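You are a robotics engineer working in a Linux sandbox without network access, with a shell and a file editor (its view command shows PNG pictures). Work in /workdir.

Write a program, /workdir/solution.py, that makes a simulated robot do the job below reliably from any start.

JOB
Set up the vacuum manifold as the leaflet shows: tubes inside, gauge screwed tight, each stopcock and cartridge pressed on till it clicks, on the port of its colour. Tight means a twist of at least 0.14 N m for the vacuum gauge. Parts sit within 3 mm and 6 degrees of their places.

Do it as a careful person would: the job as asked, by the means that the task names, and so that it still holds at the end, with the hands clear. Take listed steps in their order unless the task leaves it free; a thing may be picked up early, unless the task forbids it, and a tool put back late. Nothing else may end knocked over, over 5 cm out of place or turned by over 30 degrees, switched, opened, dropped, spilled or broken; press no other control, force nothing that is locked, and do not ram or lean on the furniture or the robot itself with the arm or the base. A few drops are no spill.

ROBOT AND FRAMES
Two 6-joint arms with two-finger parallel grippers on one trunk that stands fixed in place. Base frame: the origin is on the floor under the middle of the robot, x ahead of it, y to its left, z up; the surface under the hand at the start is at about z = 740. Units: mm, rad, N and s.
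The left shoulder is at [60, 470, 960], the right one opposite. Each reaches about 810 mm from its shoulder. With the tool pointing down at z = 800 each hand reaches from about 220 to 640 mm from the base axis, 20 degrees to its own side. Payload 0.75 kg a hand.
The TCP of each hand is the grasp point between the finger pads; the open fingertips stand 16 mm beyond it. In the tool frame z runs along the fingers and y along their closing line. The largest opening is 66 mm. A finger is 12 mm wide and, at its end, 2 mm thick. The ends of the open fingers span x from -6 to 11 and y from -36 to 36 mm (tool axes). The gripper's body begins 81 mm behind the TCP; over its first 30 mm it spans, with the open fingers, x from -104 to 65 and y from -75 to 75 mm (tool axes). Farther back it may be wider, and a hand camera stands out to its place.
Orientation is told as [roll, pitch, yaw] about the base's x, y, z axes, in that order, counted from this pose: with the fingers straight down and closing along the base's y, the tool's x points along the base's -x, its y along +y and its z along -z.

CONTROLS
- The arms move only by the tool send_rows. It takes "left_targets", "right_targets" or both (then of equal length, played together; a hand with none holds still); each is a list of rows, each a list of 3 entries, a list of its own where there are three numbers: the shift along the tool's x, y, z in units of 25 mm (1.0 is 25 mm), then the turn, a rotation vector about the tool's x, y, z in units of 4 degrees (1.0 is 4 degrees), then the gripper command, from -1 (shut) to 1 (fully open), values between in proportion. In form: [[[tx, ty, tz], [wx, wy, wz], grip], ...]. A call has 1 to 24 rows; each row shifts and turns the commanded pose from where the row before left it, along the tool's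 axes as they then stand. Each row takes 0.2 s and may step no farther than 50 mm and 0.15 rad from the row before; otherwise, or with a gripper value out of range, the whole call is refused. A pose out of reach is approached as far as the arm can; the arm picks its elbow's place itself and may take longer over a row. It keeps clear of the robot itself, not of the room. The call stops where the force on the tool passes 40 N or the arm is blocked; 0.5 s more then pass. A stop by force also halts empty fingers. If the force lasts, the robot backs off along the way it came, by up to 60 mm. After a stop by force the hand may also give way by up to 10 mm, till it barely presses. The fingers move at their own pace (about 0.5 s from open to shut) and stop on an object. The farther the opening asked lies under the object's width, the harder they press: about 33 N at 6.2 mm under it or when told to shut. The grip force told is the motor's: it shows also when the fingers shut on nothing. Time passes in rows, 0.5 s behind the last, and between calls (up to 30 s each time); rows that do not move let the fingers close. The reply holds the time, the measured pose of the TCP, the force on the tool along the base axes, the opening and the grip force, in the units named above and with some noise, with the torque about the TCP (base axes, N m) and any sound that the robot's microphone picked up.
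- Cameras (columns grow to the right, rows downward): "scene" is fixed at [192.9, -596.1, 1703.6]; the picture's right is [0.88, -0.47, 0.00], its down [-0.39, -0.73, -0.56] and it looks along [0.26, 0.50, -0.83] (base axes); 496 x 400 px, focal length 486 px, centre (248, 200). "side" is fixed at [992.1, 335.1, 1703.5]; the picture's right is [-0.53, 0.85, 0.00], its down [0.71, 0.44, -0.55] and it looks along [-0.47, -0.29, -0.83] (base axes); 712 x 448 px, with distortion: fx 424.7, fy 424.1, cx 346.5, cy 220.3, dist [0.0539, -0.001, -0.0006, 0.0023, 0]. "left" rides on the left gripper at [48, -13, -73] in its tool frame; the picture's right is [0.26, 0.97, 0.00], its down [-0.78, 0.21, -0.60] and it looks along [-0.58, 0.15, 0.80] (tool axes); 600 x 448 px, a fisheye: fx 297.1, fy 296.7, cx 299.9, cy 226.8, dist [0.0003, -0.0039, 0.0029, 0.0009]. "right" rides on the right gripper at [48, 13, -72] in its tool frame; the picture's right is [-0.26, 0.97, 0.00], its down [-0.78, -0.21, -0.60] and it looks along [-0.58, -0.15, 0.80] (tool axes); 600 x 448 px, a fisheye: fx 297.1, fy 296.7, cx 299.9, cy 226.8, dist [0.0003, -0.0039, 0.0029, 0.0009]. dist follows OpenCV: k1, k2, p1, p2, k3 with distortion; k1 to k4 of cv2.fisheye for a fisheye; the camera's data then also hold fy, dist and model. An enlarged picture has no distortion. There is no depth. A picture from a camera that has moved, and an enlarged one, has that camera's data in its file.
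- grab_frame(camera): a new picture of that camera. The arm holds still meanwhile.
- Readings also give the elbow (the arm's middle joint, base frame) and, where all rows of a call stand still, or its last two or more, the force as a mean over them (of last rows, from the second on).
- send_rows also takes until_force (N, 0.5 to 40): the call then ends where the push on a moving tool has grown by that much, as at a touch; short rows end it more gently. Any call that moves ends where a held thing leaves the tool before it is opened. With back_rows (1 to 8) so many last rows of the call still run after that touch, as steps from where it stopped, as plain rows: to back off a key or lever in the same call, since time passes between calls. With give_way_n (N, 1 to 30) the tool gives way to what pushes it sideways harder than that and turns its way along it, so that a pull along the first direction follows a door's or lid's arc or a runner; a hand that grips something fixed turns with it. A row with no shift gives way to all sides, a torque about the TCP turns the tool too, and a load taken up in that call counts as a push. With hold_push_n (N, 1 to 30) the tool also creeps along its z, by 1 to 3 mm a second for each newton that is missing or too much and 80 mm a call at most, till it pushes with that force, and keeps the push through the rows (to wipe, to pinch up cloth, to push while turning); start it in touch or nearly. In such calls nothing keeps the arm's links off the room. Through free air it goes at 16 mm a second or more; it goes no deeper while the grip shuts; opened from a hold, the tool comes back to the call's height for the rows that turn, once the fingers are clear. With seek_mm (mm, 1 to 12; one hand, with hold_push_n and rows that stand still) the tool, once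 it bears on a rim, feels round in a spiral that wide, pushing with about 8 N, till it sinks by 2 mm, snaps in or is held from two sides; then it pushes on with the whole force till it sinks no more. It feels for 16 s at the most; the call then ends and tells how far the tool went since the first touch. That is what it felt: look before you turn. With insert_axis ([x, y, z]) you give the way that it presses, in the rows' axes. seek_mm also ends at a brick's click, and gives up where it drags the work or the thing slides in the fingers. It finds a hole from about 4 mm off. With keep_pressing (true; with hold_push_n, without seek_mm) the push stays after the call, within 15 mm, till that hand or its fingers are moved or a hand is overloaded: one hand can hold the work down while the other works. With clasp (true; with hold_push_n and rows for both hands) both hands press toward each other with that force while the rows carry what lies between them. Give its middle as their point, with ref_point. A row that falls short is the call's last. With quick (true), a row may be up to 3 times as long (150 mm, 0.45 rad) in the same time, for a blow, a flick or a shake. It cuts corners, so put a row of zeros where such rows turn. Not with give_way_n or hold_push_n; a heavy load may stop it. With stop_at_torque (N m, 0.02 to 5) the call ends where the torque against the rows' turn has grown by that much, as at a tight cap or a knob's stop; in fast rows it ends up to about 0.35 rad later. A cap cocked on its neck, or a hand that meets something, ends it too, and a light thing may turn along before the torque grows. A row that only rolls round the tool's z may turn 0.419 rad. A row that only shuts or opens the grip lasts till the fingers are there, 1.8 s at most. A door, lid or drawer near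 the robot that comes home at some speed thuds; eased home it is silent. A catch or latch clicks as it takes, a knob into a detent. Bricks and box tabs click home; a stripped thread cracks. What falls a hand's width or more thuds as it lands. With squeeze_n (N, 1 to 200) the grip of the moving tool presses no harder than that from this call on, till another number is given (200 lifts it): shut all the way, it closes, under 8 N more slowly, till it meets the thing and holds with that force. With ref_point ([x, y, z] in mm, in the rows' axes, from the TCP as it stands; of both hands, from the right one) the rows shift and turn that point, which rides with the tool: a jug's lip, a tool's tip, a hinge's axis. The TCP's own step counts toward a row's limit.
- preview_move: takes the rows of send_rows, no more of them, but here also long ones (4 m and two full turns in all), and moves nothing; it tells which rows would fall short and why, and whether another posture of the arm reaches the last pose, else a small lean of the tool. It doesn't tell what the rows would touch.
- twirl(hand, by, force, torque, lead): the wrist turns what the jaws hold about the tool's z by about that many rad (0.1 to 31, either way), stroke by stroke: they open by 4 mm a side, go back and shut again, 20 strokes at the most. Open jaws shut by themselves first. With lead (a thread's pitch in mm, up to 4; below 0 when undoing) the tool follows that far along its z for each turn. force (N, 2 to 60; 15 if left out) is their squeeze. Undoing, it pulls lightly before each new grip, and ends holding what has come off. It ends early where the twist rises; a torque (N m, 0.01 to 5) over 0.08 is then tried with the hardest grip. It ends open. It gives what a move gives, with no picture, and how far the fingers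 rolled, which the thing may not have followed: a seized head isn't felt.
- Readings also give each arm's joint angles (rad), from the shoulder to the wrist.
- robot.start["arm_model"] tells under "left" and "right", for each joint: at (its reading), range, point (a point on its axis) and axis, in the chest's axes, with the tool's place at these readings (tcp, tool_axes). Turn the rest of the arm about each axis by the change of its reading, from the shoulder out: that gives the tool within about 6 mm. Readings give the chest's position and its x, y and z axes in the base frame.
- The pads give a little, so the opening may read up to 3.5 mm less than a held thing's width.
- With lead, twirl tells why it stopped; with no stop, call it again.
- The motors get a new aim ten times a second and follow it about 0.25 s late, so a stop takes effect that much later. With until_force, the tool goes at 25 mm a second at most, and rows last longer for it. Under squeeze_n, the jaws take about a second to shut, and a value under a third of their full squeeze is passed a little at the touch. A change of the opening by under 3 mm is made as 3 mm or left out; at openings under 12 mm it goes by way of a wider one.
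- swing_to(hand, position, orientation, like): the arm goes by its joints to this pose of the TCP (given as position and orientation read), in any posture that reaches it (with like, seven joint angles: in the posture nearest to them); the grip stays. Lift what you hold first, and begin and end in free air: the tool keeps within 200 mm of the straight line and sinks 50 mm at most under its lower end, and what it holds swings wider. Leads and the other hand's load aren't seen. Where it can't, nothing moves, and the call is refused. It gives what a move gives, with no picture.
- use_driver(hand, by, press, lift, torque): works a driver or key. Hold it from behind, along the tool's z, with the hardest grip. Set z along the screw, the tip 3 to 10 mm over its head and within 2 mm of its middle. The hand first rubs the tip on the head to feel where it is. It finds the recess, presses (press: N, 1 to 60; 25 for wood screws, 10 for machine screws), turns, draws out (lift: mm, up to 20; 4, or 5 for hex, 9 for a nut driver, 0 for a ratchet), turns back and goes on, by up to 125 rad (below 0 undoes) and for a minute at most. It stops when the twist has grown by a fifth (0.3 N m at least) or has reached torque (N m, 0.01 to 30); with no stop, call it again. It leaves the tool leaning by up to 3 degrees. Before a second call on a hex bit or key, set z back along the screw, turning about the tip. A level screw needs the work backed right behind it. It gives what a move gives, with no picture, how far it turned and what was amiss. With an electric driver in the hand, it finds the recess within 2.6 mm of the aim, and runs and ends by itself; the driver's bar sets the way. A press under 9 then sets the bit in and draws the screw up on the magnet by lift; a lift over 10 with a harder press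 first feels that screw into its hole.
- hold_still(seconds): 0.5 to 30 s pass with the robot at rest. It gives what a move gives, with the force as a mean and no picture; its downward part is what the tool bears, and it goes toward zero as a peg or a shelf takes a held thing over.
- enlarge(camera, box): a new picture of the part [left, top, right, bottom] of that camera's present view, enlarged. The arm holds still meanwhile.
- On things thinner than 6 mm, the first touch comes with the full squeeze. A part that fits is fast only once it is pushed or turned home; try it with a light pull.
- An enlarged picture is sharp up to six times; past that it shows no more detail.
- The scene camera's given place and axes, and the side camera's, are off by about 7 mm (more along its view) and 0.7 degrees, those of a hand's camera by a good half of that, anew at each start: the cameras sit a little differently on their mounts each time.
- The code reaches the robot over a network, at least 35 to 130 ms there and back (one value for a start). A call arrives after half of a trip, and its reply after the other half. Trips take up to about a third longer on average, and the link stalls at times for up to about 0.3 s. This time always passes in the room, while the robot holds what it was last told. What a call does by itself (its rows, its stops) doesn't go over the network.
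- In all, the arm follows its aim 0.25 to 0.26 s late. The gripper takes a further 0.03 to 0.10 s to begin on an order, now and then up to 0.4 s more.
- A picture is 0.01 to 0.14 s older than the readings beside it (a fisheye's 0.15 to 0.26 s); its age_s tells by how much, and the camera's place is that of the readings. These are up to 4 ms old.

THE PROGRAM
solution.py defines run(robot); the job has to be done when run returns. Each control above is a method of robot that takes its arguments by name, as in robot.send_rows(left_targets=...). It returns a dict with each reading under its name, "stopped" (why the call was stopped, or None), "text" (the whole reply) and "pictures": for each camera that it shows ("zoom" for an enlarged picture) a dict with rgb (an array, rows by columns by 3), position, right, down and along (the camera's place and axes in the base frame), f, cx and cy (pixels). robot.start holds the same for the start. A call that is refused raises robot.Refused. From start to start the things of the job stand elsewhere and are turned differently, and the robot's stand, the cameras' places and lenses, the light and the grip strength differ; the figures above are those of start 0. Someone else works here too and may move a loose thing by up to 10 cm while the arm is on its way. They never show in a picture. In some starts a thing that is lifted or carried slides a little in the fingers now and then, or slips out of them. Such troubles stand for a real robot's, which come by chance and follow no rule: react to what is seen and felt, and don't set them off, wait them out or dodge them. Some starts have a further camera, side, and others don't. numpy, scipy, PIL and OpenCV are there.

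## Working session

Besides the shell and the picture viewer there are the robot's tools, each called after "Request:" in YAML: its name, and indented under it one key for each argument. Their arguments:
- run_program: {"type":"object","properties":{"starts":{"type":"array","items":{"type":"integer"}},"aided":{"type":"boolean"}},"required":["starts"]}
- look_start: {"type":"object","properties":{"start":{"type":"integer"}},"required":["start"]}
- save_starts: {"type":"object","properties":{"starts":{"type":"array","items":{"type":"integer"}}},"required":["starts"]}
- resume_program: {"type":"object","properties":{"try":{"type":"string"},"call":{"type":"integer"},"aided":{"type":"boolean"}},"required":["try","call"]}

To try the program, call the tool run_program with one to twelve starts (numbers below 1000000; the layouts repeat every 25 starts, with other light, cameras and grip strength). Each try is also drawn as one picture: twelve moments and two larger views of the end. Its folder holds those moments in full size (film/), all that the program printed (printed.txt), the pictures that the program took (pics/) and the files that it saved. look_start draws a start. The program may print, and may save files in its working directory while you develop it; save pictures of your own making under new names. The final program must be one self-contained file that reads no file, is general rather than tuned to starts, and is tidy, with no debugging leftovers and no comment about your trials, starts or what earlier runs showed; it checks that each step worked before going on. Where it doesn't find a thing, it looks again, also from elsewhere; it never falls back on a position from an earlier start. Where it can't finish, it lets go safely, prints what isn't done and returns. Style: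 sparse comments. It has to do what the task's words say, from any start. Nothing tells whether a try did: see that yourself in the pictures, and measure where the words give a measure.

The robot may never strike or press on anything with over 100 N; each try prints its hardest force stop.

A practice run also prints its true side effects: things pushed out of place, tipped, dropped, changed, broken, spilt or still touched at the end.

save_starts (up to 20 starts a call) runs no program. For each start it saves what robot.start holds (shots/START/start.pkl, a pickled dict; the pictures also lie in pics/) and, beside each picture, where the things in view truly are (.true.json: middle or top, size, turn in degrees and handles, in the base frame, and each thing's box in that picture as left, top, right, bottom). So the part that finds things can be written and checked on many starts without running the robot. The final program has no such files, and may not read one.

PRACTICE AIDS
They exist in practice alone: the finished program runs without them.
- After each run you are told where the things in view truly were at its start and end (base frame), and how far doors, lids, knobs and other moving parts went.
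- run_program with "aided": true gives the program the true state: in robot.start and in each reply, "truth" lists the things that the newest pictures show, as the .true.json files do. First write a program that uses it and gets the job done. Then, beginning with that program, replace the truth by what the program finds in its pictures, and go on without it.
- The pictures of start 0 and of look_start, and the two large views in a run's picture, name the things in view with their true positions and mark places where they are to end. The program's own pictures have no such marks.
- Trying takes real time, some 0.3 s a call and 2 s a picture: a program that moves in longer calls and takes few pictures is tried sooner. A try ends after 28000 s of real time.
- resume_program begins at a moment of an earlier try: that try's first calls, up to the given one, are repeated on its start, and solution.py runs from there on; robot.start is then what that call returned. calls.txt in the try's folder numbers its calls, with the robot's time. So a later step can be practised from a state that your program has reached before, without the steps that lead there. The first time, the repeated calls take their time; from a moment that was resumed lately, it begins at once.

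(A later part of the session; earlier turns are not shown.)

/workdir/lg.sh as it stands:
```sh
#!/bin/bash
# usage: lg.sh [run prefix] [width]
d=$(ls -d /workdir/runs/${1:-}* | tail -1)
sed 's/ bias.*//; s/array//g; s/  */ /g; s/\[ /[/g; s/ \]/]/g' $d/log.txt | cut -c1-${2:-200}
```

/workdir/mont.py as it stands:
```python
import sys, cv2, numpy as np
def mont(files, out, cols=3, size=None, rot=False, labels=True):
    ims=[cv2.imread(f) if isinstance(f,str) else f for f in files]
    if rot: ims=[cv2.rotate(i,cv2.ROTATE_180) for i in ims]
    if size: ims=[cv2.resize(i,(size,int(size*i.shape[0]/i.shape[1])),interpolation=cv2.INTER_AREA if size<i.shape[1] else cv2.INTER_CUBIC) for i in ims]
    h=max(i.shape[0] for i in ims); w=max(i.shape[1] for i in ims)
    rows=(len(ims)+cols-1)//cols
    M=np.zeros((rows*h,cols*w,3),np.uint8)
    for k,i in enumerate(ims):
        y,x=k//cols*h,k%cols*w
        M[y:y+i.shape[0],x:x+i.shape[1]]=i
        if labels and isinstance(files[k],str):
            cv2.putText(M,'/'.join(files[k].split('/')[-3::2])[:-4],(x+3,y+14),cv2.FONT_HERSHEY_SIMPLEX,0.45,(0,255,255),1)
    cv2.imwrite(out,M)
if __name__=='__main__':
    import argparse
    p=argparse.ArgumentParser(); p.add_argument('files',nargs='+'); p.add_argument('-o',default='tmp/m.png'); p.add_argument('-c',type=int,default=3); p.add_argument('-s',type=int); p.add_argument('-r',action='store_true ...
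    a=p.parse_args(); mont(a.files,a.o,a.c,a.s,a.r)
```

```bash
cd /workdir; ls -l --time-style=full-iso runs/023_*/{ck_prepare.pkl,log.txt} | cut -c30-; grep -h '>>' runs/023*/log.txt | cut -c1-300 | grep -v snap; ./lg.sh 023_start3 190 | sed -n '/put_carrier/,$p' | head -90
```

```text
4704 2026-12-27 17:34:43.409296047 +0000 runs/023_start1/ck_prepare.pkl
5116 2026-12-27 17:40:13.538811300 +0000 runs/023_start1/log.txt
4731 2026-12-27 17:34:37.355041043 +0000 runs/023_start2/ck_prepare.pkl
5839 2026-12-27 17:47:50.269611349 +0000 runs/023_start2/log.txt
4694 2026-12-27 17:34:41.677295974 +0000 runs/023_start3/ck_prepare.pkl
7553 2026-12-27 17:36:43.103221375 +0000 runs/023_start3/log.txt
4619 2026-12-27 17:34:40.685810125 +0000 runs/023_start4/ck_prepare.pkl
8717 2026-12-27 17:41:09.800114461 +0000 runs/023_start4/log.txt
[54] ===== put_carrier
[56] travel left [416.4 353.4 867.8] miss [0.9 0.2 0.6] 0.4 deg gap 65.8 str 392 q5 0.96
[57] measure left tube carrier (([398.8, 359.6, 739.7]), -109.0, 'lean 0.2') sc 0.92 sh 0.66 n 337 d [0.9 -2.3 1.] [0.2 -0.5 -0.1] 0.1s
[58] slide left [416.1 355. 864.6] miss [0.4 -0.6 0.5] 0.3 deg gap 33.8 str 389 q5 0.94
[59] slide left [416.1 355. 828.6] miss [-0.6 0.2 -1.9] 0.5 deg gap 33.8 str 381 q5 0.83
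[60] measure left tube carrier (([398.4, 359.9, 738.9]), -108.9, 'lean 0.1') sc 0.89 sh 0.53 n 255 d [0.2 -0.8 -0.2] [0. -0.1 -0.] 0.1s
[61] jaws [('left', 0.0, 16.9, 31.9, ([415.7, 355.5, 826.6]))]
[62] slide left [415.7 355.5 866.6] miss [-0.4 -0.2 0.9] 0.6 deg gap 16.9 str 390 q5 0.94
[63] inspect tube carrier True sc 0.90 sh 0.41 n 198 pinch [-0.7 0.3 10.3] tip d [-0.4 0.2 -0.5] rot [0.1 -0. -0.] lean 0.2 gap 16.9 0.0s
[64] travel right [223.2 -109.5 1038.4] miss [-0.6 2.3 -2.8] 0.5 deg gap 65.8 str 382 q5 0.90
[66] travel left [367. 28.9 948.7] miss [0.1 1. 2.3] 0.6 deg gap 16.9 str 557 q5 1.39
[67] inspect tube carrier True sc 0.87 sh 0.41 n 189 pinch [-0.5 0.2 10.7] tip d [0.1 0. 0.4] rot [-0.1 -0.1 0.] lean 0.7 gap 16.9 0.0s
[68] measure right tank (([350.8, 22. , 740.]), -70.3, 'lean 0.8') sc 0.91 sh 0.56 n 323 d [-0.6 0.5 -0.8] [0.7 -0.4 -0.2] 0.1s
[68] watch held sc 0.65 n 257 (([1.7, 3. , 120.6, 0.2, -0.7, 0.]), 'vs tank', ([-1.6, -2.4, 2.5, 0. , 0. , -0.1]))
[69] slide left [364.2 29.7 943.2] miss [-0.5 -0.1 1.1] 0.3 deg gap 16.9 str 553 q5 1.38
[70] measure right tank (([350.8, 21.8, 740.3]), -70.3, 'lean 0.8') sc 0.98 sh 0.52 n 325 d [-0. 0.5 0.1] [0.8 -0.4 -0.2] 0.1s
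[70] watch held sc 0.62 n 256 (([0. , -0.6, 113.9, -0. , -0.2, 0.]), 'vs tank', ([-1.2, -2.4, 2.8, 0. , 0. , 0.]))
[71] slide left [364.2 29.4 941.3] miss [-0.2 -0.6 2.6] 0.4 deg gap 16.9 str 553 q5 1.37
[72] slide left [364.2 29.4 941.3] miss [-0.4 -0.8 2.6] 0.4 deg gap 16.9 str 553 q5 1.37
[73] slide left [364.2 29.4 941.3] miss [-0.1 -0.2 2.4] 0.3 deg gap 16.9 str 553 q5 1.37
[74] lower to 86.0 push 0 got [1.7 -0. 91.8] [0. -0.7 -0.2] F [3.1 -3.9 3.1] gap 16.9
[75] lower to 10 push 0 got [7.5 0.7 39.3] [0.4 -2.2 0.] F [-6. 8.8 19.4] gap 16.9
[76] lower to -3 push 1.5 got [11.6 2. 20.1] [0.7 -2.9 0.] F [4.6 -4.5 16.] gap 12.2
[78] lower to 112.0 push 0 got [-0.9 -0.8 109.4] [0.1 -0.1 0.2] F [0.5 -2.2 -3.7] gap 12.3
[79] travel right [222.9 -109.3 1037.9] miss [-0. -1. 2.4] 0.3 deg gap 65.8 str 382 q5 0.89
[80] travel left [366.8 29.1 948.6] miss [-1.2 -0.1 2.9] 0.4 deg gap 12.3 str 557 q5 1.40
[81] inspect tube carrier False sc 0.33 sh 0.35 n 61 pinch [-9.4 -0.1 0.1] tip d [-18.3 -0.9 -10.5] rot [0.5 -7.2 1.] lean 7.5 gap 12.3 0.2s
[82] measure right tank (([350.2, 22. , 739.9]), -70.2, 'lean 0.5') sc 0.97 sh 0.56 n 340 d [-0.4 0.2 -0.1] [0.5 -0.3 -0.1] 0.1s
[82] watch held sc 0.26 n 104 (([0.2, -1. , 123.9, 0.1, -0.3, 0.2]), 'vs tank', ([0., 0., 0., 0., 0., 0.]))
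[83] slide left [366.6 29. 940.5] miss [-0.5 -0.4 2.6] 0.5 deg gap 12.3 str 554 q5 1.37
[84] slide left [366.6 29. 940.5] miss [0.1 -0.6 2.3] 0.6 deg gap 12.3 str 554 q5 1.37
[85] slide left [366.6 29. 940.5] miss [-0.4 -0.9 2.2] 0.5 deg gap 12.3 str 554 q5 1.37
[86] slide left [366.6 29. 940.5] miss [-0.5 -0.3 -0.3] 0.5 deg gap 12.3 str 554 q5 1.36
[87] measure right tank (([350.5, 21.9, 740.2]), -70.4, 'lean 0.6') sc 0.97 sh 0.52 n 318 d [-0.2 0.7 0.3] [0.6 -0.3 -0.2] 0.1s
[87] watch held sc 0.28 n 113 (([0.6, -0.4, 112.7, 0.1, -0.4, -0.2]), 'vs tank', ([0., 0., 0., 0., 0., 0.]))
[88] lower to 86.0 push 0 got [1.1 -0.7 88.1] [-0. -0.4 0.1] F [0.3 -1.6 -1.2] gap 12.3
[89] lower to 10 push 0 got [2.4 1.1 21.3] [0.3 -0.7 -0.1] F [2.1 0.5 9.2] gap 12.2
[90] lower to -3 push 1.5 got [5.3 2.2 19.8] [0.5 -1.9 -0.2] F [-8.2 15. 15.] gap 11.8
[92] lower to 112.0 push 0 got [-3. -1.3 110.1] [-0. 0.2 0.3] F [-6.4 10.6 -7.4] gap 11.7
[93] travel right [222.6 -109.4 1037.8] miss [-0.2 -0.3 -3.5] 0.6 deg gap 65.8 str 382 q5 0.89
[94] travel left [366.4 29. 948.4] miss [-1.7 2. -2.3] 0.2 deg gap 11.7 str 557 q5 1.39
[95] inspect tube carrier False sc 0.31 sh 0.36 n 51 pinch [-9.2 -0.1 0.7] tip d [-16.5 -0.8 -9.9] rot [0.4 -5.7 -0.1] lean 5.6 gap 11.7 0.2s
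[96] measure right tank (([349.8, 21.7, 739.8]), -70.4, 'lean 0.4') sc 0.98 sh 0.55 n 336 d [-0.2 -0.1 -0.1] [0.4 -0.2 -0.1] 0.1s
[96] watch held sc 0.29 n 114 (([-2.6, -0.8, 118.7, 0.1, 0.1, 0.2]), 'vs tank', ([0., 0., 0., 0., 0., 0.]))
[97] slide left [366.2 28.9 940.4] miss [-0.3 -1.4 4.1] 0.7 deg gap 11.7 str 554 q5 1.37
[98] slide left [366.2 28.9 940.4] miss [-0.7 0.3 0.7] 0.3 deg gap 11.7 str 554 q5 1.38
[99] measure right tank (([350.3, 21.5, 739.8]), -70.4, 'lean 0.5') sc 0.98 sh 0.51 n 326 d [0.2 0.6 -0.] [0.5 -0.3 -0.1] 0.1s
[99] watch held sc 0.34 n 138 (([-0.5, -0.7, 113.8, -0.1, -0.1, -0.3]), 'vs tank', ([0., 0., 0., 0., 0., 0.]))
[100] slide left [366.2 28.8 938.4] miss [-0.3 0. 1.2] 0.2 deg gap 11.7 str 553 q5 1.37
[101] lower to 86.0 push 0 got [-0.6 -0.8 85.7] [-0.1 -0.1 0.] F [2.4 -4.5 1.2] gap 11.7
[102] lower to 10 push 0 got [1.5 -0. 19.6] [-0.1 -0.6 -0.1] F [1.8 -2. 9.1] gap 11.5
[103] lower to -3 push 1.5 got [5.6 1.7 18.3] [0.7 -2. -0.1] F [-1.6 5.1 18.7] gap 11.2
[105] lower to 112.0 push 0 got [-4.2 -1.9 109.9] [-0.2 0.3 -0.] F [-7.3 10.4 -6.9] gap 11.1
[106] travel right [222.3 -109.6 1037.8] miss [-0.2 -0.3 2.2] 0.3 deg gap 65.8 str 382 q5 0.89
[107] travel left [366.2 28.8 948.4] miss [-2.1 2.4 -4.3] 0.2 deg gap 11.1 str 557 q5 1.38
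[108] inspect tube carrier False sc 0.27 sh 0.38 n 47 pinch [5.4 0.5 1.7] tip d [0.8 0.1 -8.7] rot [0.2 -3.5 -1.2] lean 3.4 gap 11.1 0.2s
[109] measure right tank (([349.9, 21.4, 739.7]), -70.4, 'lean 0.3') sc 0.98 sh 0.58 n 358 d [0.1 0.2 -0.1] [0.3 -0.1 -0.1] 0.1s
[109] watch held sc 0.28 n 113 (([-3.3, -1.2, 116.7, -0. , 0.1, -0.1]), 'vs tank', ([0., 0., 0., 0., 0., 0.]))
[110] slide left [366.1 28.7 940.4] miss [-1.3 1.4 -1.2] 0.2 deg gap 11.1 str 554 q5 1.37
[111] slide left [366.1 28.7 940.4] miss [-1.4 1.3 -2.4] 0.1 deg gap 11.1 str 554 q5 1.37
[112] slide left [366.1 28.7 940.4] miss [-1.4 1.3 -2.5] 0.1 deg gap 11.1 str 554 q5 1.37
[113] slide left [366.1 28.7 940.4] miss [-0.8 0.7 0.] 0.1 deg gap 11.1 str 554 q5 1.37
[114] slide left [366.1 28.7 940.4] miss [-0.8 1.1 1.1] 0.1 deg gap 11.1 str 554 q5 1.38
[115] slide left [366.1 28.7 940.4] miss [0.2 -0.9 0.4] 0.5 deg gap 11.1 str 554 q5 1.37
[116] measure right tank (([349.4, 21.6, 739.8]), -70.4, 'lean 0.3') sc 0.98 sh 0.51 n 325 d [-0.3 -0.1 0.1] [0.3 -0.1 -0.] 0.1s
[116] watch held sc 0.27 n 113 (([1.7, 0.2, 113.4, 0.1, -0.5, 0.]), 'vs tank', ([0., 0., 0., 0., 0., 0.]))
[117] slide left [366. 28.7 938.4] miss [-0. -1. 2.1] 0.5 deg gap 11.1 str 553 q5 1.36
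[118] slide left [366. 28.7 938.4] miss [0.7 -0.3 1.9] 0.5 deg gap 11.1 str 553 q5 1.37
[119] slide left [366. 28.7 938.4] miss [-0.1 -0.3 1.6] 0.3 deg gap 11.1 str 553 q5 1.37
[120] lower to 86.0 push 0 got [-0.2 -0.2 89.7] [0.2 -0.3 -0.] F [-3. 4.2 -2.2] gap 11.1
[121] lower to 10 push 0 got [2.8 -0.5 18.5] [0. -0.7 -0.2] F [3.5 -4.3 7.4] gap 10.9
[122] lower to -3 push 1.5 got [5.9 0.6 17.5] [0.3 -1.7 0.] F [-11.3 16.6 12.3] gap 10.8
[124] lower to 112.0 push 0 got [-1.4 -0.8 109.7] [-0. 0. 0.1] F [3.8 -5. -2.] gap 10.8
[124] Traceback (most recent call last):
 File "/workdir/dev.py", line 95, in steps
 log('=====',n); p=n.split(':'); getattr(job,p[0])(*map(int,p[1:])); checkpoint(job,n.replace(':',''))
 ~~~~~~~~~~~~~~~~~^^^^^^^^^^^^^^^^^
 File "/workdir/core.py", line 1296, in put_carrier
 self.set_in(self.room.carrier, TANK_FLOOR, 28, 70)
 ~~~~~~~~~~~^^^^^^^^^^^^^^^^^^^^^^^^^^^^^^^^^^^^^^^
 File "/workdir/core.py", line 1285, in set_in
 raise Failed(f'the {thing.name} does not go into the tank')
core.Failed: the tube carrier does not go into the tank

[124] calib left [-0.5 0.2 -0.3 3.8 1.5 -0.1] [2.8 -0.1 0.7] [0.1 0.1 -0.1]
[124] calib right [1.6 0.5 -0.6 -3.2 -2.3 -0.2] [2.8 -4.1 -2.] [0.5 0.4 -0.5]
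[124] thing tank [349.6 21.4 739.8 -70.4 740.]
[124] thing tube carrier [398.4 359.3 738.7 -109.2 740.]
[124] thing lid [623.5 376.9 739.3 -91.4 740.]
[124] thing stopcock rack [346.3 -257.2 740.9 -58.4 740.]
```

```bash
cd /workdir; ls runs/023_start3/film; python3 mont.py runs/023_start3/ov/068_watch.jpg runs/023_start3/ov/070_watch.jpg runs/023_start3/ov/067_held_tube_carrier.jpg runs/023_start3/ov/082_watch.jpg runs/023_start3/ov/081_held_tube_carrier.jpg runs/023_start3/film/07* -o tmp/a.png -c 3 -s 600
```

```text
00_0s.png
01_24s.png
02_40s.png
03_61s.png
04_77s.png
05_95s.png
06_108s.png
07_135s.png
08_163s.png
09_193s.png
10_216s.png
11_253s.png
```

View /workdir/tmp/a.png

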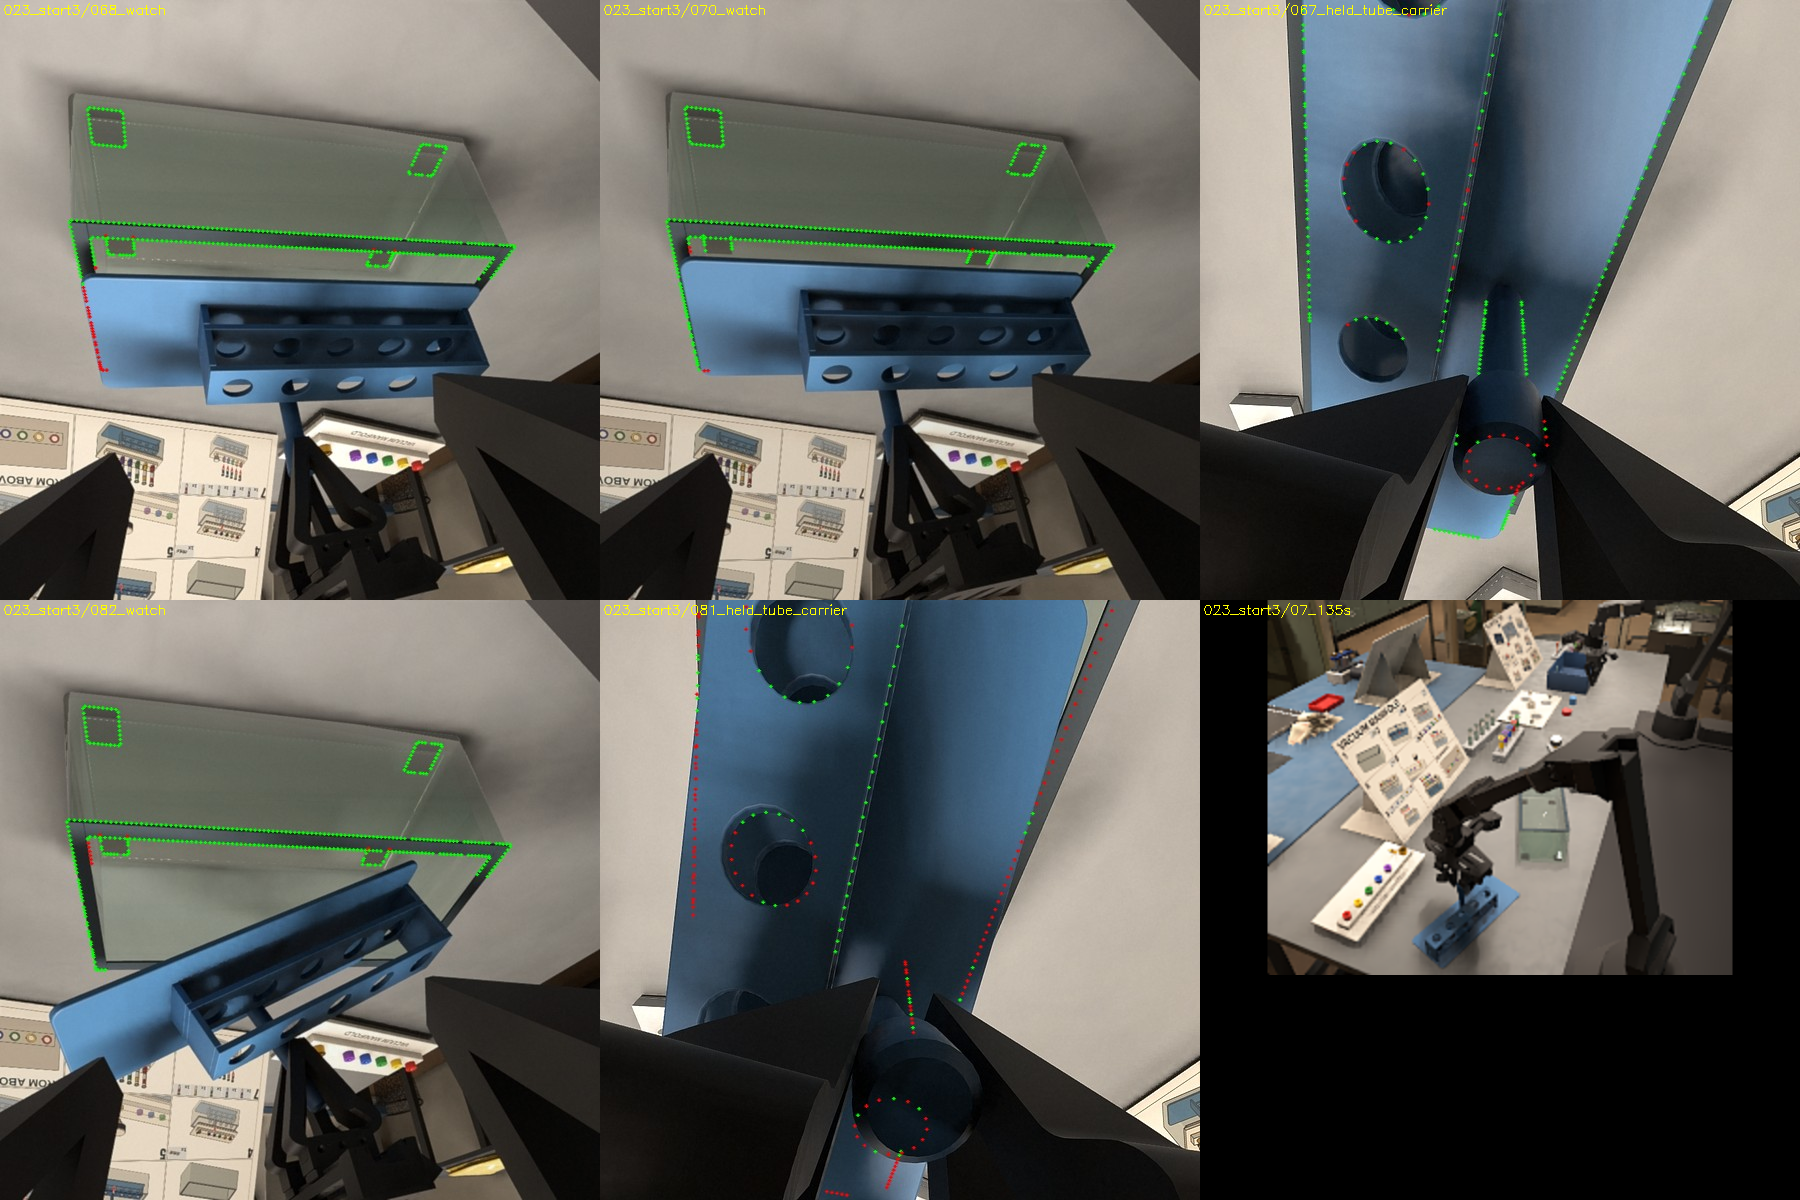

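```bash
cd /workdir; for s in 1 2 4; do echo "--- $s"; ./lg.sh 023_start$s 175 | sed -n '/= put_carrier/,/= put_tube:0/p;/= put_lid/,/= put_gauge/p' | grep -E 'watch|lower|inspect|measure'; done
```

```text
--- 1
[60] measure left tube carrier (([380.2, 378.3, 740.1]), -72.7, 'lean 0.1') sc 0.91 sh 0.68 n 343 d [-1.1 -0.9 0.5] [-0.4 0.3 -0.2] 0.1s
[63] measure left tube carrier (([380.6, 378. , 740.3]), -72.6, 'lean 0.1') sc 0.89 sh 0.56 n 267 d [0.1 0.1 0.5] [-0.1 0.1 0.] 0.1s
[67] inspect tube carrier True sc 0.90 sh 0.45 n 227 pinch [0.4 0.2 11.6] tip d [-0.2 -0. 0.2] rot [0.2 -0. 0.1] lean 0.1 gap 16.9 0.0s
[71] inspect tube carrier True sc 0.88 sh 0.45 n 226 pinch [0.5 0.3 12.2] tip d [-0.1 0.1 0.6] rot [-0.1 -0.2 -0.] lean 0.7 gap 16.9 0.0s
[72] measure right tank (([333.6, 18.4, 741.3]), -75.5, 'lean 0.4') sc 0.95 sh 0.62 n 364 d [0.2 1.2 1.6] [0.5 0.1 -0.2] 0.1s
[72] watch held sc 0.93 n 375 (([-1. , 2.9, 124. , 0.2, -0.7, -0.2]), 'vs tank', ([1.5, -2.2, 0.8, 0. , 0. , 0.2]))
[74] measure right tank (([333.1, 18.3, 741.3]), -75.4, 'lean 0.4') sc 0.92 sh 0.57 n 328 d [0. 0.3 0.9] [0.4 0.1 0.] 0.1s
[74] watch held sc 0.93 n 378 (([-0.4, -1. , 114.4, 0. , -0.1, -0.2]), 'vs tank', ([1.1, -1.9, 0.9, 0. , 0. , 0.2]))
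[76] lower to 86.0 push 0 got [1.5 -0.3 89.] [0.2 -0.5 0.] F [6. -11.4 2.2] gap 16.9
[77] lower to 10 push 0 got [2. -0.2 16.2] [0. -0.6 -0.] F [2.9 -5. 0.9] gap 16.9
[78] lower to -3 push 1.5 got [-1.1 -0.5 -2.1] [-0.1 0.1 -0.1] F [2. -3.1 -0.1] gap 16.9
[83] measure left tube carrier (([330. , 17.2, 747.6]), -75.4, 'lean 0.1') sc 0.90 sh 0.93 n 446 d [-0.7 -1.2 -0.4] [-0.2 -0. -0.2] 0.1s
[198] measure left lid (([624.3, 379. , 740.9]), -87.8, 'lean 0.0') sc 0.89 sh 0.93 n 511 d [0.4 0.4 0.5] [0. -0. -0.] 0.2s
[201] measure left lid (([624.1, 379.2, 740.9]), -87.7, 'lean 0.1') sc 0.92 sh 0.73 n 388 d [-0. -0.1 0.4] [0.1 -0.1 0.] 0.2s
[205] inspect lid True sc 0.89 sh 0.71 n 360 pinch [0. -0.1 14.3] tip d [-0.4 -0.1 -1.9] rot [0.1 0. -0.] lean 0.2 gap 29.6 0.0s
[210] inspect lid True sc 0.90 sh 0.71 n 367 pinch [0.1 -0. 14.4] tip d [-0. 0.1 0.1] rot [-0. -0.1 0.1] lean 0.9 gap 29.6 0.0s
[211] measure right tank (([334. , 19.3, 739.9]), -74.8, 'lean 0.6') sc 0.96 sh 0.39 n 240 d [-0.5 1.2 -0.6] [0.6 0.4 0.2] 0.1s
[211] watch held sc 0.83 n 327 (([2.8, 0.9, 129.2, 0. , -0.9, -0.5]), 'vs tank', ([-1.1, 1.1, -0.9, 0. , 0. , 0.3]))
[215] measure right tank (([334.5, 19.2, 740.]), -74.9, 'lean 0.7') sc 0.95 sh 0.35 n 220 d [-0.2 1.7 -0.4] [0.6 0.4 0.] 0.1s
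[215] watch held sc 0.84 n 356 (([0.5, -0.1, 114.3, -0.2, -0.3, 0.2]), 'vs tank', ([-0.9, 0.9, -0.8, 0. , 0. , 0.2]))
[218] lower to 2.0 push 0 got [1. -0.7 7.4] [-0.2 -0.6 0.] F [-7.2 10.9 -5.6] gap 29.6
[219] lower to -3 push 1.5 got [0.5 -0.4 0.7] [-0.2 -0.4 0.1] F [-7.9 12.3 -5.9] gap 29.6
[224] measure left lid (([333.8, 19.4, 831.3]), -74.8, 'lean 0.1') sc 0.93 sh 0.95 n 627 d [0.4 -0.1 -0.8] [-0.1 0. 0.] 0.2s
--- 2
[60] measure left tube carrier (([393.2, 349. , 741.9]), -67.8, 'lean 0.3') sc 0.84 sh 0.75 n 345 d [0.1 0.9 2.3] [-0. 0.7 -0.1] 0.1s
[63] measure left tube carrier (([393.3, 348.4, 741.6]), -67.8, 'lean 0.2') sc 0.84 sh 0.63 n 288 d [0.1 0.2 1.3] [0.1 0.3 0.] 0.1s
[66] inspect tube carrier True sc 0.83 sh 0.51 n 232 pinch [-0.9 0. 12.4] tip d [0.3 0. 0.2] rot [-0. 0. -0.] lean 0.2 gap 16.9 0.0s
[70] inspect tube carrier True sc 0.84 sh 0.51 n 237 pinch [-0.7 0.5 12.5] tip d [0.1 -0.1 -0.1] rot [0.4 -0.1 -0.1] lean 0.6 gap 16.9 0.0s
[71] measure right tank (([341.7, 23.3, 739.9]), -73.5, 'lean 0.4') sc 1.00 sh 0.55 n 343 d [-4.1 -0.5 2.9] [0.4 -0.1 -0.1] 0.1s
[71] watch held sc 0.63 n 238 (([8.2, -6.9, 125.2, -0.4, -0.5, -0.4]), 'vs tank', ([-5.6, 7.5, -2.7, 0. , 0. , 0.2]))
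[78] measure right tank (([341.3, 22.7, 739.9]), -73.5, 'lean 0.2') sc 0.98 sh 0.61 n 368 d [-0.4 -0. 1.] [0.3 -0. -0.1] 0.1s
[78] watch held sc 0.95 n 353 (([-8.7, 9. , 106. , -0.2, 0.3, 0.2]), 'vs tank', ([1.5, -2.8, 1.5, 0. , 0. , 0.1]))
[82] lower to 86.0 push 0 got [0.7 0.9 90.3] [0.2 -0.3 -0.2] F [8.5 -11.1 4.1] gap 16.9
[83] lower to 10 push 0 got [1.8 0.6 15.4] [0.3 -0.4 0.] F [1.5 -2.8 0.4] gap 16.9
[84] lower to -3 push 1.5 got [-0.3 0.8 -2.1] [0. -0.1 -0.2] F [-7.8 9.6 -2.6] gap 16.9
[89] measure left tube carrier (([339.1, 21.3, 746.3]), -73.8, 'lean 0.4') sc 0.85 sh 0.95 n 426 d [-1.2 -0. -2.] [0.3 0.4 -0.3] 0.1s
[208] measure left lid (([638. , 352.7, 742.5]), -90.1, 'lean 0.1') sc 0.88 sh 0.91 n 482 d [-0.5 0.1 1.1] [0.2 -0.1 0.2] 0.2s
[211] measure left lid (([637.9, 352.9, 742.5]), -90.1, 'lean 0.2') sc 0.87 sh 0.75 n 360 d [-0.5 0. 0.8] [0.2 0.1 0.1] 0.2s
[216] inspect lid True sc 0.83 sh 0.71 n 332 pinch [-0.5 0.1 11.3] tip d [-0.3 0.1 -0.] rot [-0. -0. 0.1] lean 0.2 gap 29.7 0.0s
[221] inspect lid True sc 0.84 sh 0.71 n 332 pinch [-0.5 0.2 11.4] tip d [-0. 0.1 0.1] rot [-0.1 -0. 0.] lean 0.5 gap 29.7 0.0s
[222] measure right tank (([342.9, 23.8, 739.]), -73.2, 'lean 0.7') sc 0.96 sh 0.41 n 248 d [-0.6 1.3 0.1] [0.7 0.2 0.1] 0.1s
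[222] watch held sc 0.88 n 338 (([2.2, 1. , 125.8, -0.1, -0.5, -0.3]), 'vs tank', ([-0.7, 0.9, 0.2, 0. , 0. , 0.3]))
[225] measure right tank (([342.7, 23.5, 739.2]), -73.3, 'lean 0.7') sc 0.98 sh 0.38 n 240 d [-0.3 1. 0.3] [0.7 0.1 -0.] 0.1s
[225] watch held sc 0.87 n 351 (([-0.1, 0.9, 114.8, -0.1, -0.3, 0.1]), 'vs tank', ([-0.4, 0.9, 0.4, 0. , 0. , 0.3]))
[230] lower to 2.0 push 0 got [0.4 -0.9 6.4] [-0. -0.5 -0.] F [2.6 -4.5 -2.1] gap 29.7
[231] lower to -3 push 1.5 got [0.2 -0.8 -0.7] [-0. -0.4 0.1] F [-2.1 0.7 0.] gap 29.7
[236] measure left lid (([341.9, 22.7, 829.8]), -73.2, 'lean 0.2') sc 0.92 sh 0.97 n 627 d [0.7 -1.1 -2.5] [0.2 0.2 -0.3] 0.2s
--- 4
[58] measure left tube carrier FAIL sc 0.12 sh 0.68 n 45 d [-3.2 -13.8 0.3] [0.4 -0.2 0.6] 0.3s
[61] measure left tube carrier FAIL sc 0.08 sh 1.00 n 42 d [-15.8 -4.2 -2.1] [-0.2 -0.1 0.1] 0.4s
[65] measure left tube carrier (([353.5, 421. , 740.3]), -91.1, 'lean 0.0') sc 0.85 sh 0.76 n 362 d [2.8 1.2 0.5] [-0. -0. -0.] 0.1s
[68] measure left tube carrier (([353.3, 421. , 739.9]), -91.2, 'lean 0.1') sc 0.90 sh 0.62 n 260 d [0.4 -0.1 -0.1] [0.1 -0.1 -0.] 0.1s
[71] inspect tube carrier True sc 0.90 sh 0.49 n 205 pinch [-0. 0.4 10.7] tip d [0. 0.2 -0.2] rot [0.1 -0. -0.] lean 0.5 gap 17.2 0.0s
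[75] inspect tube carrier True sc 0.85 sh 0.49 n 197 pinch [0.1 0.4 11.] tip d [0. -0. 0.2] rot [0. -0.1 -0.] lean 0.8 gap 17.2 0.0s
[76] measure right tank (([329.9, 21.3, 740.6]), -75.2, 'lean 0.3') sc 0.97 sh 0.57 n 344 d [-1. 1.7 0.2] [0.4 0.1 0.] 0.1s
[76] watch held sc 0.79 n 307 (([2.8, 0.1, 126.3, 0.1, -0.8, 0.4]), 'vs tank', ([-0.4, 1.2, 0.1, 0. , 0. , -0.3]))
[80] measure right tank (([329.7, 21. , 740.7]), -75.2, 'lean 0.3') sc 0.93 sh 0.59 n 339 d [-0.2 0.5 0.] [0.4 0.1 0.] 0.1s
[80] watch held sc 0.93 n 366 (([-0.3, 3.7, 113. , -0.1, -0.2, -0.5]), 'vs tank', ([0.4, -2.5, 2.1, 0. , 0. , 0.]))
[83] lower to 86.0 push 0 got [1. 0.4 87.6] [0.1 -0.4 -0.] F [-0.2 1.3 -3.1] gap 17.2
[84] lower to 10 push 0 got [2.5 1. 14.9] [0.1 -0.4 0.1] F [5.6 -7.5 1.6] gap 17.2
[85] lower to -3 push 1.5 got [0.6 -0.3 -1.4] [-0.1 -0. 0.1] F [2.7 -3.6 -0.5] gap 17.2
[90] measure left tube carrier (([326.6, 17.9, 748.1]), -75.3, 'lean 0.2') sc 0.91 sh 0.95 n 464 d [1.7 -0.9 0.1] [-0.2 0. -0.] 0.1s
[212] measure left lid (([622.9, 346. , 740.8]), -88.6, 'lean 0.2') sc 0.91 sh 0.87 n 483 d [-0.4 0.1 0.6] [0.2 -0.1 0.1] 0.2s
[215] measure left lid (([622.9, 345.7, 740.7]), -88.6, 'lean 0.2') sc 0.88 sh 0.72 n 352 d [0.3 0.2 0.3] [0.2 -0.1 0.] 0.2s
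[222] inspect lid True sc 0.86 sh 0.68 n 327 pinch [0.3 -0. 13.9] tip d [0. -0.1 -0.1] rot [0.1 0.1 -0.1] lean 0.2 gap 29.6 0.0s
[227] inspect lid True sc 0.87 sh 0.68 n 328 pinch [0.3 -0. 13.9] tip d [-0.1 0. -0.] rot [0. -0.1 0.1] lean 0.7 gap 29.6 0.0s
[228] measure right tank (([330.5, 22.2, 739.7]), -74.6, 'lean 0.6') sc 0.97 sh 0.37 n 231 d [-0.5 1.3 -0.7] [0.7 0. 0.2] 0.1s
[228] watch held sc 0.86 n 343 (([2. , -1.4, 125.7, -0.4, -0.6, -0.1]), 'vs tank', ([0.1, 1. , 0.6, 0. , 0. , 0.1]))
[231] measure right tank (([329.9, 22.4, 740.]), -74.6, 'lean 0.6') sc 0.99 sh 0.35 n 225 d [-0.7 0.7 -0.2] [0.7 0. 0.1] 0.1s
[231] watch held sc 0.85 n 348 (([0.7, 0.1, 115.2, -0. , -0. , 0.]), 'vs tank', ([0.1, 0.9, 0.9, 0. , 0. , 0.1]))
[233] lower to 2.0 push 0 got [1.3 -0.2 8.9] [-0. -0.4 -0.] F [-2.6 6.4 -0.5] gap 29.6
[234] lower to 28.0 push 0 got [-0. -0.8 24.1] [-0.3 0.2 -0.1] F [5.4 -8.5 -5.2] gap 29.6
[237] inspect lid True sc 0.85 sh 0.68 n 329 pinch [0.3 -0.1 13.9] tip d [-0.3 0. -0.] rot [-0.1 -0.6 -0.] lean 0.4 gap 29.6 0.0s
[238] measure right tank (([330.1, 22.3, 739.6]), -74.6, 'lean 0.6') sc 0.98 sh 0.36 n 229 d [-0.4 0.8 -0.5] [0.6 0.2 0.1] 0.1s
[238] watch held sc 0.85 n 323 (([-0.7, -1.5, 118.9, -0.2, -0.3, -0.2]), 'vs tank', ([-0.1, 0.9, 0.5, 0. , 0. , 0.1]))
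[241] measure right tank (([330.4, 22.1, 740.]), -74.7, 'lean 0.6') sc 0.99 sh 0.34 n 220 d [0. 1.1 -0.1] [0.6 0. 0.] 0.1s
[241] watch held sc 0.86 n 344 (([-0.1, 0. , 113.8, -0. , -0.1, -0.2]), 'vs tank', ([0.4, 1. , 1. , 0. , 0. , 0.]))
[243] lower to 2.0 push 0 got [1.1 -0.3 8.7] [-0. -0.4 -0.] F [1. -0.8 0.4] gap 29.6
[244] lower to 28.0 push 0 got [-0.5 -0.9 25.3] [-0.2 0.4 -0.2] F [-2.5 3.7 -7.1] gap 29.6
[247] inspect lid True sc 0.87 sh 0.68 n 338 pinch [0.2 -0.1 13.9] tip d [-0.5 0. 0.] rot [-0.1 -0.9 -0.] lean 0.6 gap 29.6 0.0s
[248] measure right tank (([329.6, 22.6, 739.8]), -74.7, 'lean 0.5') sc 0.98 sh 0.35 n 230 d [-0.7 0.4 -0.2] [0.5 0.1 0.] 0.1s
[248] watch held sc 0.87 n 352 (([-0. , -0.8, 118.2, -0.1, -0.6, -0.2]), 'vs tank', ([0.6, 1. , 0.7, 0. , 0. , 0.]))
[250] measure right tank (([330.2, 22.1, 740.]), -74.8, 'lean 0.6') sc 0.99 sh 0.35 n 225 d [0.1 0.9 0.1] [0.6 0. 0.] 0.1s
[250] watch held sc 0.87 n 358 (([0.1, 0.2, 114. , -0. , -0.1, -0.1]), 'vs tank', ([0.5, 1. , 1.1, 0. , 0. , -0.]))
[252] lower to 2.0 push 0 got [0.5 -0.3 5.] [-0.1 -0.1 -0.] F [-3.7 7.4 -6.1] gap 29.6
[253] lower to -3 push 1.5 got [0.1 -0.6 0.2] [-0.1 0. -0.] F [-7.2 10.3 -5.4] gap 29.6
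[258] measure left lid (([330.1, 22.2, 832.4]), -74.9, 'lean 0.1') sc 0.94 sh 0.97 n 643 d [-0.5 -0.2 0.4] [-0.1 0.1 -0.1] 0.2s
```

```bash
cd /workdir; ./lg.sh 023_start1 175 | sed -n '/= put_gauge/,$p' | grep -v slide | head -50; ./lg.sh 023_start4 175 | sed -n '/= put_gauge/,$p' | grep -v slide | head -70
```

```text
[225] ===== put_gauge
[226] travel right [258.5 24.1 1021.2] miss [0.1 0.1 -0.3] 0.2 deg gap 66.0 str 579 q5 1.65
[227] measure right lid (([335.2, 19. , 832.3]), -74.9, 'lean 0.1') sc 0.93 sh 0.95 n 586 d [1. 1.7 0.9] [0.2 0.1 -0.2] 0.2s
[229] travel right [372.4 -380.8 821.4] miss [-0.2 -0. -0.2] 0.4 deg gap 66.0 str 333 q5 0.72
[230] measure right stopcock rack (([331. , -249.5, 738.8]), -72.8, 'lean 0.3') sc 0.88 sh 0.87 n 464 d [-0.7 -1.3 -0.2] [-0. 0.3 0.2] 0.2s
[233] measure right stopcock rack (([330.5, -249. , 739.]), -72.9, 'lean 0.5') sc 0.84 sh 0.50 n 310 d [-1.1 -1.1 -0.] [-0.5 0.2 0.1] 0.2s
[236] jaws [('right', 0.0, 38.7, 32.9, ([371.2, -381. , 789.3]))]
[238] inspect gauge True sc 0.91 sh 0.93 n 114 pinch [-0.8 -0. 11.6] tip d [-0.5 -0.2 -0.2] rot [0.3 -0.3 0.] lean 0.5 gap 38.7 0.0s
[238] took ('gauge', 0) (0.7275178481367167, 0, 90.0, 130.0) 0.5s
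[240] travel right [345.6 -81.8 952.4] miss [1.9 -1.3 1.2] 0.2 deg gap 38.7 str 522 q5 1.40
[241] inspect gauge True sc 0.95 sh 0.93 n 119 pinch [-0.8 -0. 11.6] tip d [0. 0. 0.] rot [-0.1 -0. -0.] lean 0.2 gap 38.7 0.0s
[242] measure right lid (([333.8, 19.2, 831.2]), -74.7, 'lean 0.1') sc 0.90 sh 0.25 n 134 d [-0.1 -0.7 -0.7] [-0.1 0. 0.2] 0.1s
[244] inspect gauge True sc 0.95 sh 0.93 n 119 pinch [-0.8 -0.1 11.6] tip d [-0.1 -0. 0.] rot [0. -0.1 0.] lean 0.1 gap 38.7 0.0s
[245] measure right lid (([334.1, 19. , 831.2]), -74.9, 'lean 0.2') sc 0.94 sh 0.20 n 118 d [0.2 -0.3 -0.5] [0.1 0.2 0.] 0.1s
[246] roll [-0.5 0.4 6.1] q6 -2.58 F [5.5 7.7 -3.7] Tz -0.04 gap 38.7
[247] lower to -5.6 push 1.5 got [0.8 -1.3 0.1] [-0.3 -0. 0.2] F [-0.9 -2.2 5.4] gap 38.7
[250] travel right [345.4 -81.9 952.2] miss [-0.7 0.9 1.1] 0.4 deg gap 38.7 str 522 q5 1.41
[251] inspect gauge True sc 0.94 sh 0.93 n 117 pinch [-0.8 -0. 11.6] tip d [0. 0. -0.] rot [-0. 0. 0.] lean 0.4 gap 38.7 0.0s
[252] measure right lid (([334.2, 18.9, 831.1]), -74.8, 'lean 0.1') sc 0.91 sh 0.23 n 133 d [0.3 -0.1 -0.5] [-0.1 -0. 0.1] 0.1s
[254] inspect gauge True sc 0.96 sh 0.93 n 120 pinch [-0.8 -0.1 11.6] tip d [-0.1 -0. 0.] rot [0. -0.1 0.] lean 0.1 gap 38.7 0.0s
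[255] measure right lid (([334.1, 19.2, 831.1]), -74.9, 'lean 0.1') sc 0.93 sh 0.20 n 114 d [-0.1 -0. -0.4] [0. 0.1 -0.] 0.1s
[256] roll [-0.7 -0.4 4.9] q6 -2.59 F [10.9 15. -0.3] Tz 0.03 gap 38.7
[257] lower to -5.6 push 1.5 got [0.1 0.8 -1.4] [0.1 0.1 0.] F [-4.1 -5.7 5.8] gap 38.7
[260] travel right [345.4 -81.9 952.1] miss [-0.5 0. 0.3] 0.3 deg gap 38.7 str 522 q5 1.40
[261] inspect gauge True sc 0.96 sh 0.94 n 120 pinch [-0.8 -0. 11.5] tip d [-0.4 0.1 -0.1] rot [-0.1 -0.8 -0.] lean 0.7 gap 38.7 0.0s
[262] measure right lid (([334.1, 18.9, 831.1]), -74.7, 'lean 0.1') sc 0.90 sh 0.23 n 130 d [0.2 -0.2 -0.4] [-0. -0.1 0.1] 0.1s
[264] inspect gauge True sc 0.94 sh 0.93 n 116 pinch [-0.8 -0. 11.5] tip d [-0.1 0. -0.1] rot [-0. -0.1 -0.] lean 0.2 gap 38.7 0.0s
[265] measure right lid (([334.3, 19.3, 830.7]), -74.9, 'lean 0.4') sc 0.93 sh 0.20 n 115 d [-0.2 0.2 -0.7] [0.2 0.3 -0.1] 0.1s
[266] roll [-0.2 -0.3 5.] q6 -2.59 F [8.7 12.4 -1.2] Tz -0.01 gap 38.7
[267] lower to -5.6 push 1.5 got [-0.2 0.5 -0.6] [0. 0.1 0.] F [0.4 1.5 10.] gap 38.7
[270] travel right [345.5 -81.8 951.8] miss [-0.6 0.3 -2.7] 0.4 deg gap 38.7 str 525 q5 1.42
[271] inspect gauge True sc 0.92 sh 0.94 n 114 pinch [-0.8 -0. 11.4] tip d [-0.6 0.1 -0.1] rot [-0.1 -1. -0.] lean 0.8 gap 38.7 0.0s
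[272] measure right lid (([334.1, 18.8, 831.]), -74.9, 'lean 0.0') sc 0.92 sh 0.22 n 126 d [0.2 -0.1 -0.3] [0. 0. -0.] 0.1s
[274] inspect gauge True sc 0.94 sh 0.94 n 117 pinch [-0.9 -0. 11.5] tip d [-0.1 -0.1 0.1] rot [0. -0. 0.] lean 0.3 gap 38.7 0.0s
[275] measure right lid (([334.6, 19.6, 830.5]), -75.0, 'lean 0.6') sc 0.90 sh 0.19 n 110 d [-0.4 0.6 -0.8] [0.3 0.6 -0.1] 0.1s
[276] roll [0.7 -0.5 5.3] q6 -2.59 F [7.9 11.7 -2.1] Tz -0.06 gap 38.7
[277] lower to -5.6 push 1.5 got [-0.2 -0. -0.4] [-0. 0.2 -0.] F [0.8 0.5 12.] gap 38.7
[278] Traceback (most recent call last):
 File "/workdir/dev.py", line 95, in steps
 log('=====',n); p=n.split(':'); getattr(job,p[0])(*map(int,p[1:])); checkpoint(job,n.replace(':',''))
 ~~~~~~~~~~~~~~~~~^^^^^^^^^^^^^^^^^
 File "/workdir/core.py", line 1396, in put_gauge
 goal = self.start_gauge(self.take(self.room.cocks, ('gauge', 0), lid, shift(*GAUGE_PORT, PORT_TOP), 56, 20))
 File "/workdir/core.py", line 1372, in start_gauge
 raise Failed('the gauge does not find its thread')
core.Failed: the gauge does not find its thread

[278] calib left [0.4 0.1 -0.1 -2.4 0.5 0.4] [3.2 0.1 -1.8] [0. -0.1 1.1]
[278] calib right [0.2 -0.1 0.8 -2.3 1.2 -0.6] [2.2 0. -1.6] [-0.1 -0.1 -1.7]
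[278] thing tank [333.1 18.7 740.4 -75.1 740.]
[259] ===== put_gauge
[260] travel right [252.7 28.7 1020.3] miss [1.4 -1.1 -0.6] 0.3 deg gap 65.6 str 581 q5 1.68
[261] measure right lid (([330.6, 22.2, 831.2]), -74.9, 'lean 0.0') sc 0.94 sh 0.95 n 601 d [0. 0.7 -1.2] [-0. 0. 0.1] 0.2s
[263] travel right [319.3 -409.5 821.8] miss [3. -0.1 1.6] 0.9 deg gap 65.6 str 274 q5 0.67
[264] measure right stopcock rack (([349.7, -275.8, 739.5]), -102.4, 'lean 0.1') sc 0.88 sh 0.29 n 128 d [-0.2 1.2 0.] [0.1 0. -0.1] 0.1s
[267] measure right stopcock rack (([349.4, -275.5, 738.9]), -102.4, 'lean 0.1') sc 0.89 sh 0.24 n 136 d [-0.4 0.4 -0.5] [-0.1 -0.1 0.] 0.1s
[269] jaws [('right', 0.0, 38.4, 26.1, ([320.3, -410. , 791.9]))]
[271] inspect gauge True sc 0.98 sh 0.91 n 116 pinch [0.1 -0.1 12.8] tip d [0.1 -0. -1.2] rot [-0. -0.1 -0.] lean 0.2 gap 38.4 0.0s
[271] took ('gauge', 0) (0.7224780567507941, 0, 120.0, 130.0) 0.4s
[273] travel right [342.2 -78.2 953.6] miss [-0.5 -0.5 0.9] 0.2 deg gap 38.4 str 522 q5 1.42
[274] inspect gauge True sc 0.99 sh 0.91 n 119 pinch [0.1 -0.1 12.8] tip d [0. -0. 0.] rot [-0. 0. 0.] lean 0.2 gap 38.4 0.0s
[275] measure right lid (([330.1, 22.5, 830.7]), -74.7, 'lean 0.1') sc 0.94 sh 0.21 n 123 d [-0.6 -0.2 -1.3] [-0.1 0.1 0.1] 0.1s
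[277] inspect gauge True sc 0.98 sh 0.91 n 118 pinch [0.1 -0.1 12.8] tip d [-0.1 -0. 0.] rot [0. -0.1 0.] lean 0.0 gap 38.4 0.0s
[278] measure right lid (([330.2, 22.6, 830.3]), -74.8, 'lean 0.5') sc 0.98 sh 0.18 n 120 d [-0.6 0. -1.4] [0.1 0.4 0.] 0.1s
[279] roll [0.5 -0.3 7.8] q6 -2.60 F [11.1 15.8 0.4] Tz -0.06 gap 38.4
[281] lower to -5.6 push 1.5 got [-0.5 1.5 -3.3] [0.4 0. -0.1] F [-0.8 -0.8 1.9] gap 38.4
[284] roll [-1.1 0.3 -4.8] q6 2.59 F [6.6 8.5 2.4] Tz 0.03 gap 38.4
[285] inspect gauge True sc 0.95 sh 0.91 n 113 pinch [0.1 -0.1 12.3] tip d [-0.2 -0.2 -0.6] rot [0.3 -0.3 0.] lean 0.3 gap 38.4 0.0s
[286] jaws [('right', 52, 52.4, 0.0, ([341.3, -79.8, 916.3]))]
[288] roll [-0.7 -1.6 -5.] q6 -2.59 F [10.1 14.8 -0.1] Tz -0.02 gap 52.4
[289] jaws [('right', 0.0, 38.4, 19.7, ([343. , -79.5, 915.7]))]
[291] roll [-1.8 -0.1 -5.5] q6 -0.11 F [5. 8.7 6.1] Tz 0.12 gap 38.4
[293] roll [-0.2 0.4 -6.1] q6 2.39 F [5.1 7.1 -3.4] Tz 0.07 gap 38.4
[294] jaws [('right', 52, 52.4, 0.0, ([341.4, -78.9, 914.4]))]
[296] roll [-0.8 -1.1 -5.8] q6 -2.59 F [8.3 12.4 -1.] Tz -0.03 gap 52.4
[297] jaws [('right', 0.0, 38.8, 19.8, ([342.5, -79.6, 915.]))]
[298] roll [-1.8 -1.6 -6.1] q6 -1.59 F [-10.4 -14.9 0.4] Tz 0.06 gap 38.8
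[299] roll [-2.3 -1. -6.4] q6 -0.60 F [-11.6 -15.6 0.2] Tz 0.12 gap 38.4
[300] roll [-1. 0.9 -6.9] q6 0.39 F [8.6 14.2 2.9] Tz 0.1 gap 38.8
[301] roll [-0.3 1.3 -6.8] q6 1.39 F [4.6 6.7 -2.7] Tz 0.03 gap 38.8
[302] roll [0.4 0.2 -6.8] q6 2.39 F [2.4 3.2 -4.5] Tz 0.03 gap 38.8
[303] jaws [('right', 52, 51.6, 0.1, ([341.7, -78.3, 913.9]))]
[305] roll [-1.3 -1.4 -7.3] q6 -2.59 F [5.5 8.2 -2.7] Tz 0.0 gap 51.6
[306] jaws [('right', 0.0, 38.8, 20.5, ([342.5, -79.7, 913.5]))]
[307] roll [-1.4 -1.3 -7.4] q6 -1.58 F [-7.7 -11.2 1.4] Tz 0.06 gap 38.8
[308] roll [-2. -0.8 -7.5] q6 -0.60 F [-8.4 -11.2 0.] Tz 0.13 gap 38.8
[309] roll [-1.8 0.1 -8.] q6 0.40 F [7. 10.3 1.] Tz 0.09 gap 38.8
[310] roll [-1.9 -1.2 -8.2] q6 1.36 F [10.7 12.8 1.6] Tz 0.54 gap 38.8
[311] roll [-2.6 -1.9 -8.2] q6 1.49 F [10. 11.5 2.6] Tz 0.51 gap 38.8
[312] jaws [('right', 0.0, 38.8, 25.9, ([343.2, -81.4, 912.4]))]
[313] jaws [('right', 56, 55.8, 0.0, ([343.4, -81.4, 912.2]))]
[314] checkpoint put_gauge
[314] ===== put_cock:0
[315] travel right [306.4 -269.3 922.3] miss [0. 0.5 2.5] 0.6 deg gap 65.8 str 358 q5 1.10
[316] measure right stopcock rack (([348.5, -276.4, 739.6]), -102.4, 'lean 0.2') sc 0.94 sh 0.91 n 492 d [0.7 -0.2 0.2] [0.2 0.1 -0.] 0.2s
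[316] Traceback (most recent call last):
 File "/workdir/dev.py", line 95, in steps
 log('=====',n); p=n.split(':'); getattr(job,p[0])(*map(int,p[1:])); checkpoint(job,n.replace(':',''))
 ~~~~~~~~~~~~~~~~~^^^^^^^^^^^^^^^^^
 File "/workdir/core.py", line 1441, in put_cock
 self.order = self.match(self.room.cocks)
 ~~~~~~~~~~^^^^^^^^^^^^^^^^^
 File "/workdir/dev.py", line 32, in g
 t=time.process_time(); r=f(s,*a,**k); after(s,r,time.process_time()-t,*a,**k); return r
 ~^^^^^^^^^^
 File "/workdir/core.py", line 1405, in match
 ports, parts = np.([lid.hues[i] for i in range(5)]), np.([rack.hues[key] for key in keys])
 ~~~~~~~~~^^^^^
KeyError: ('stopcock', 0)

[316] calib left [0.1 0.1 -0. -1.2 -1.3 0.4] [3. -0.3 -1.4] [-0.1 0.3 1.2]
[316] calib right [-0.1 -0.3 0.5 -0.8 -0.7 0.] [2.2 -0.2 -0.6] [-0.1 0.3 0.]
[316] thing tank [329.3 21.5 739.7 -74.8 740.]
[316] thing tube carrier [328.3 20. 747.9 -75.3 748.]
[316] thing lid [330.3 22.2 831.3 -74.8 832.]
[316] thing stopcock rack [348.8 -275.9 739.4 -102.4 740.]
[316] thing cartridge rack [547.2 -325.1 739.7 -88.9 740.]
[316] thing tube rack [636.1 -335.4 740.7 -88.7 740.]
```

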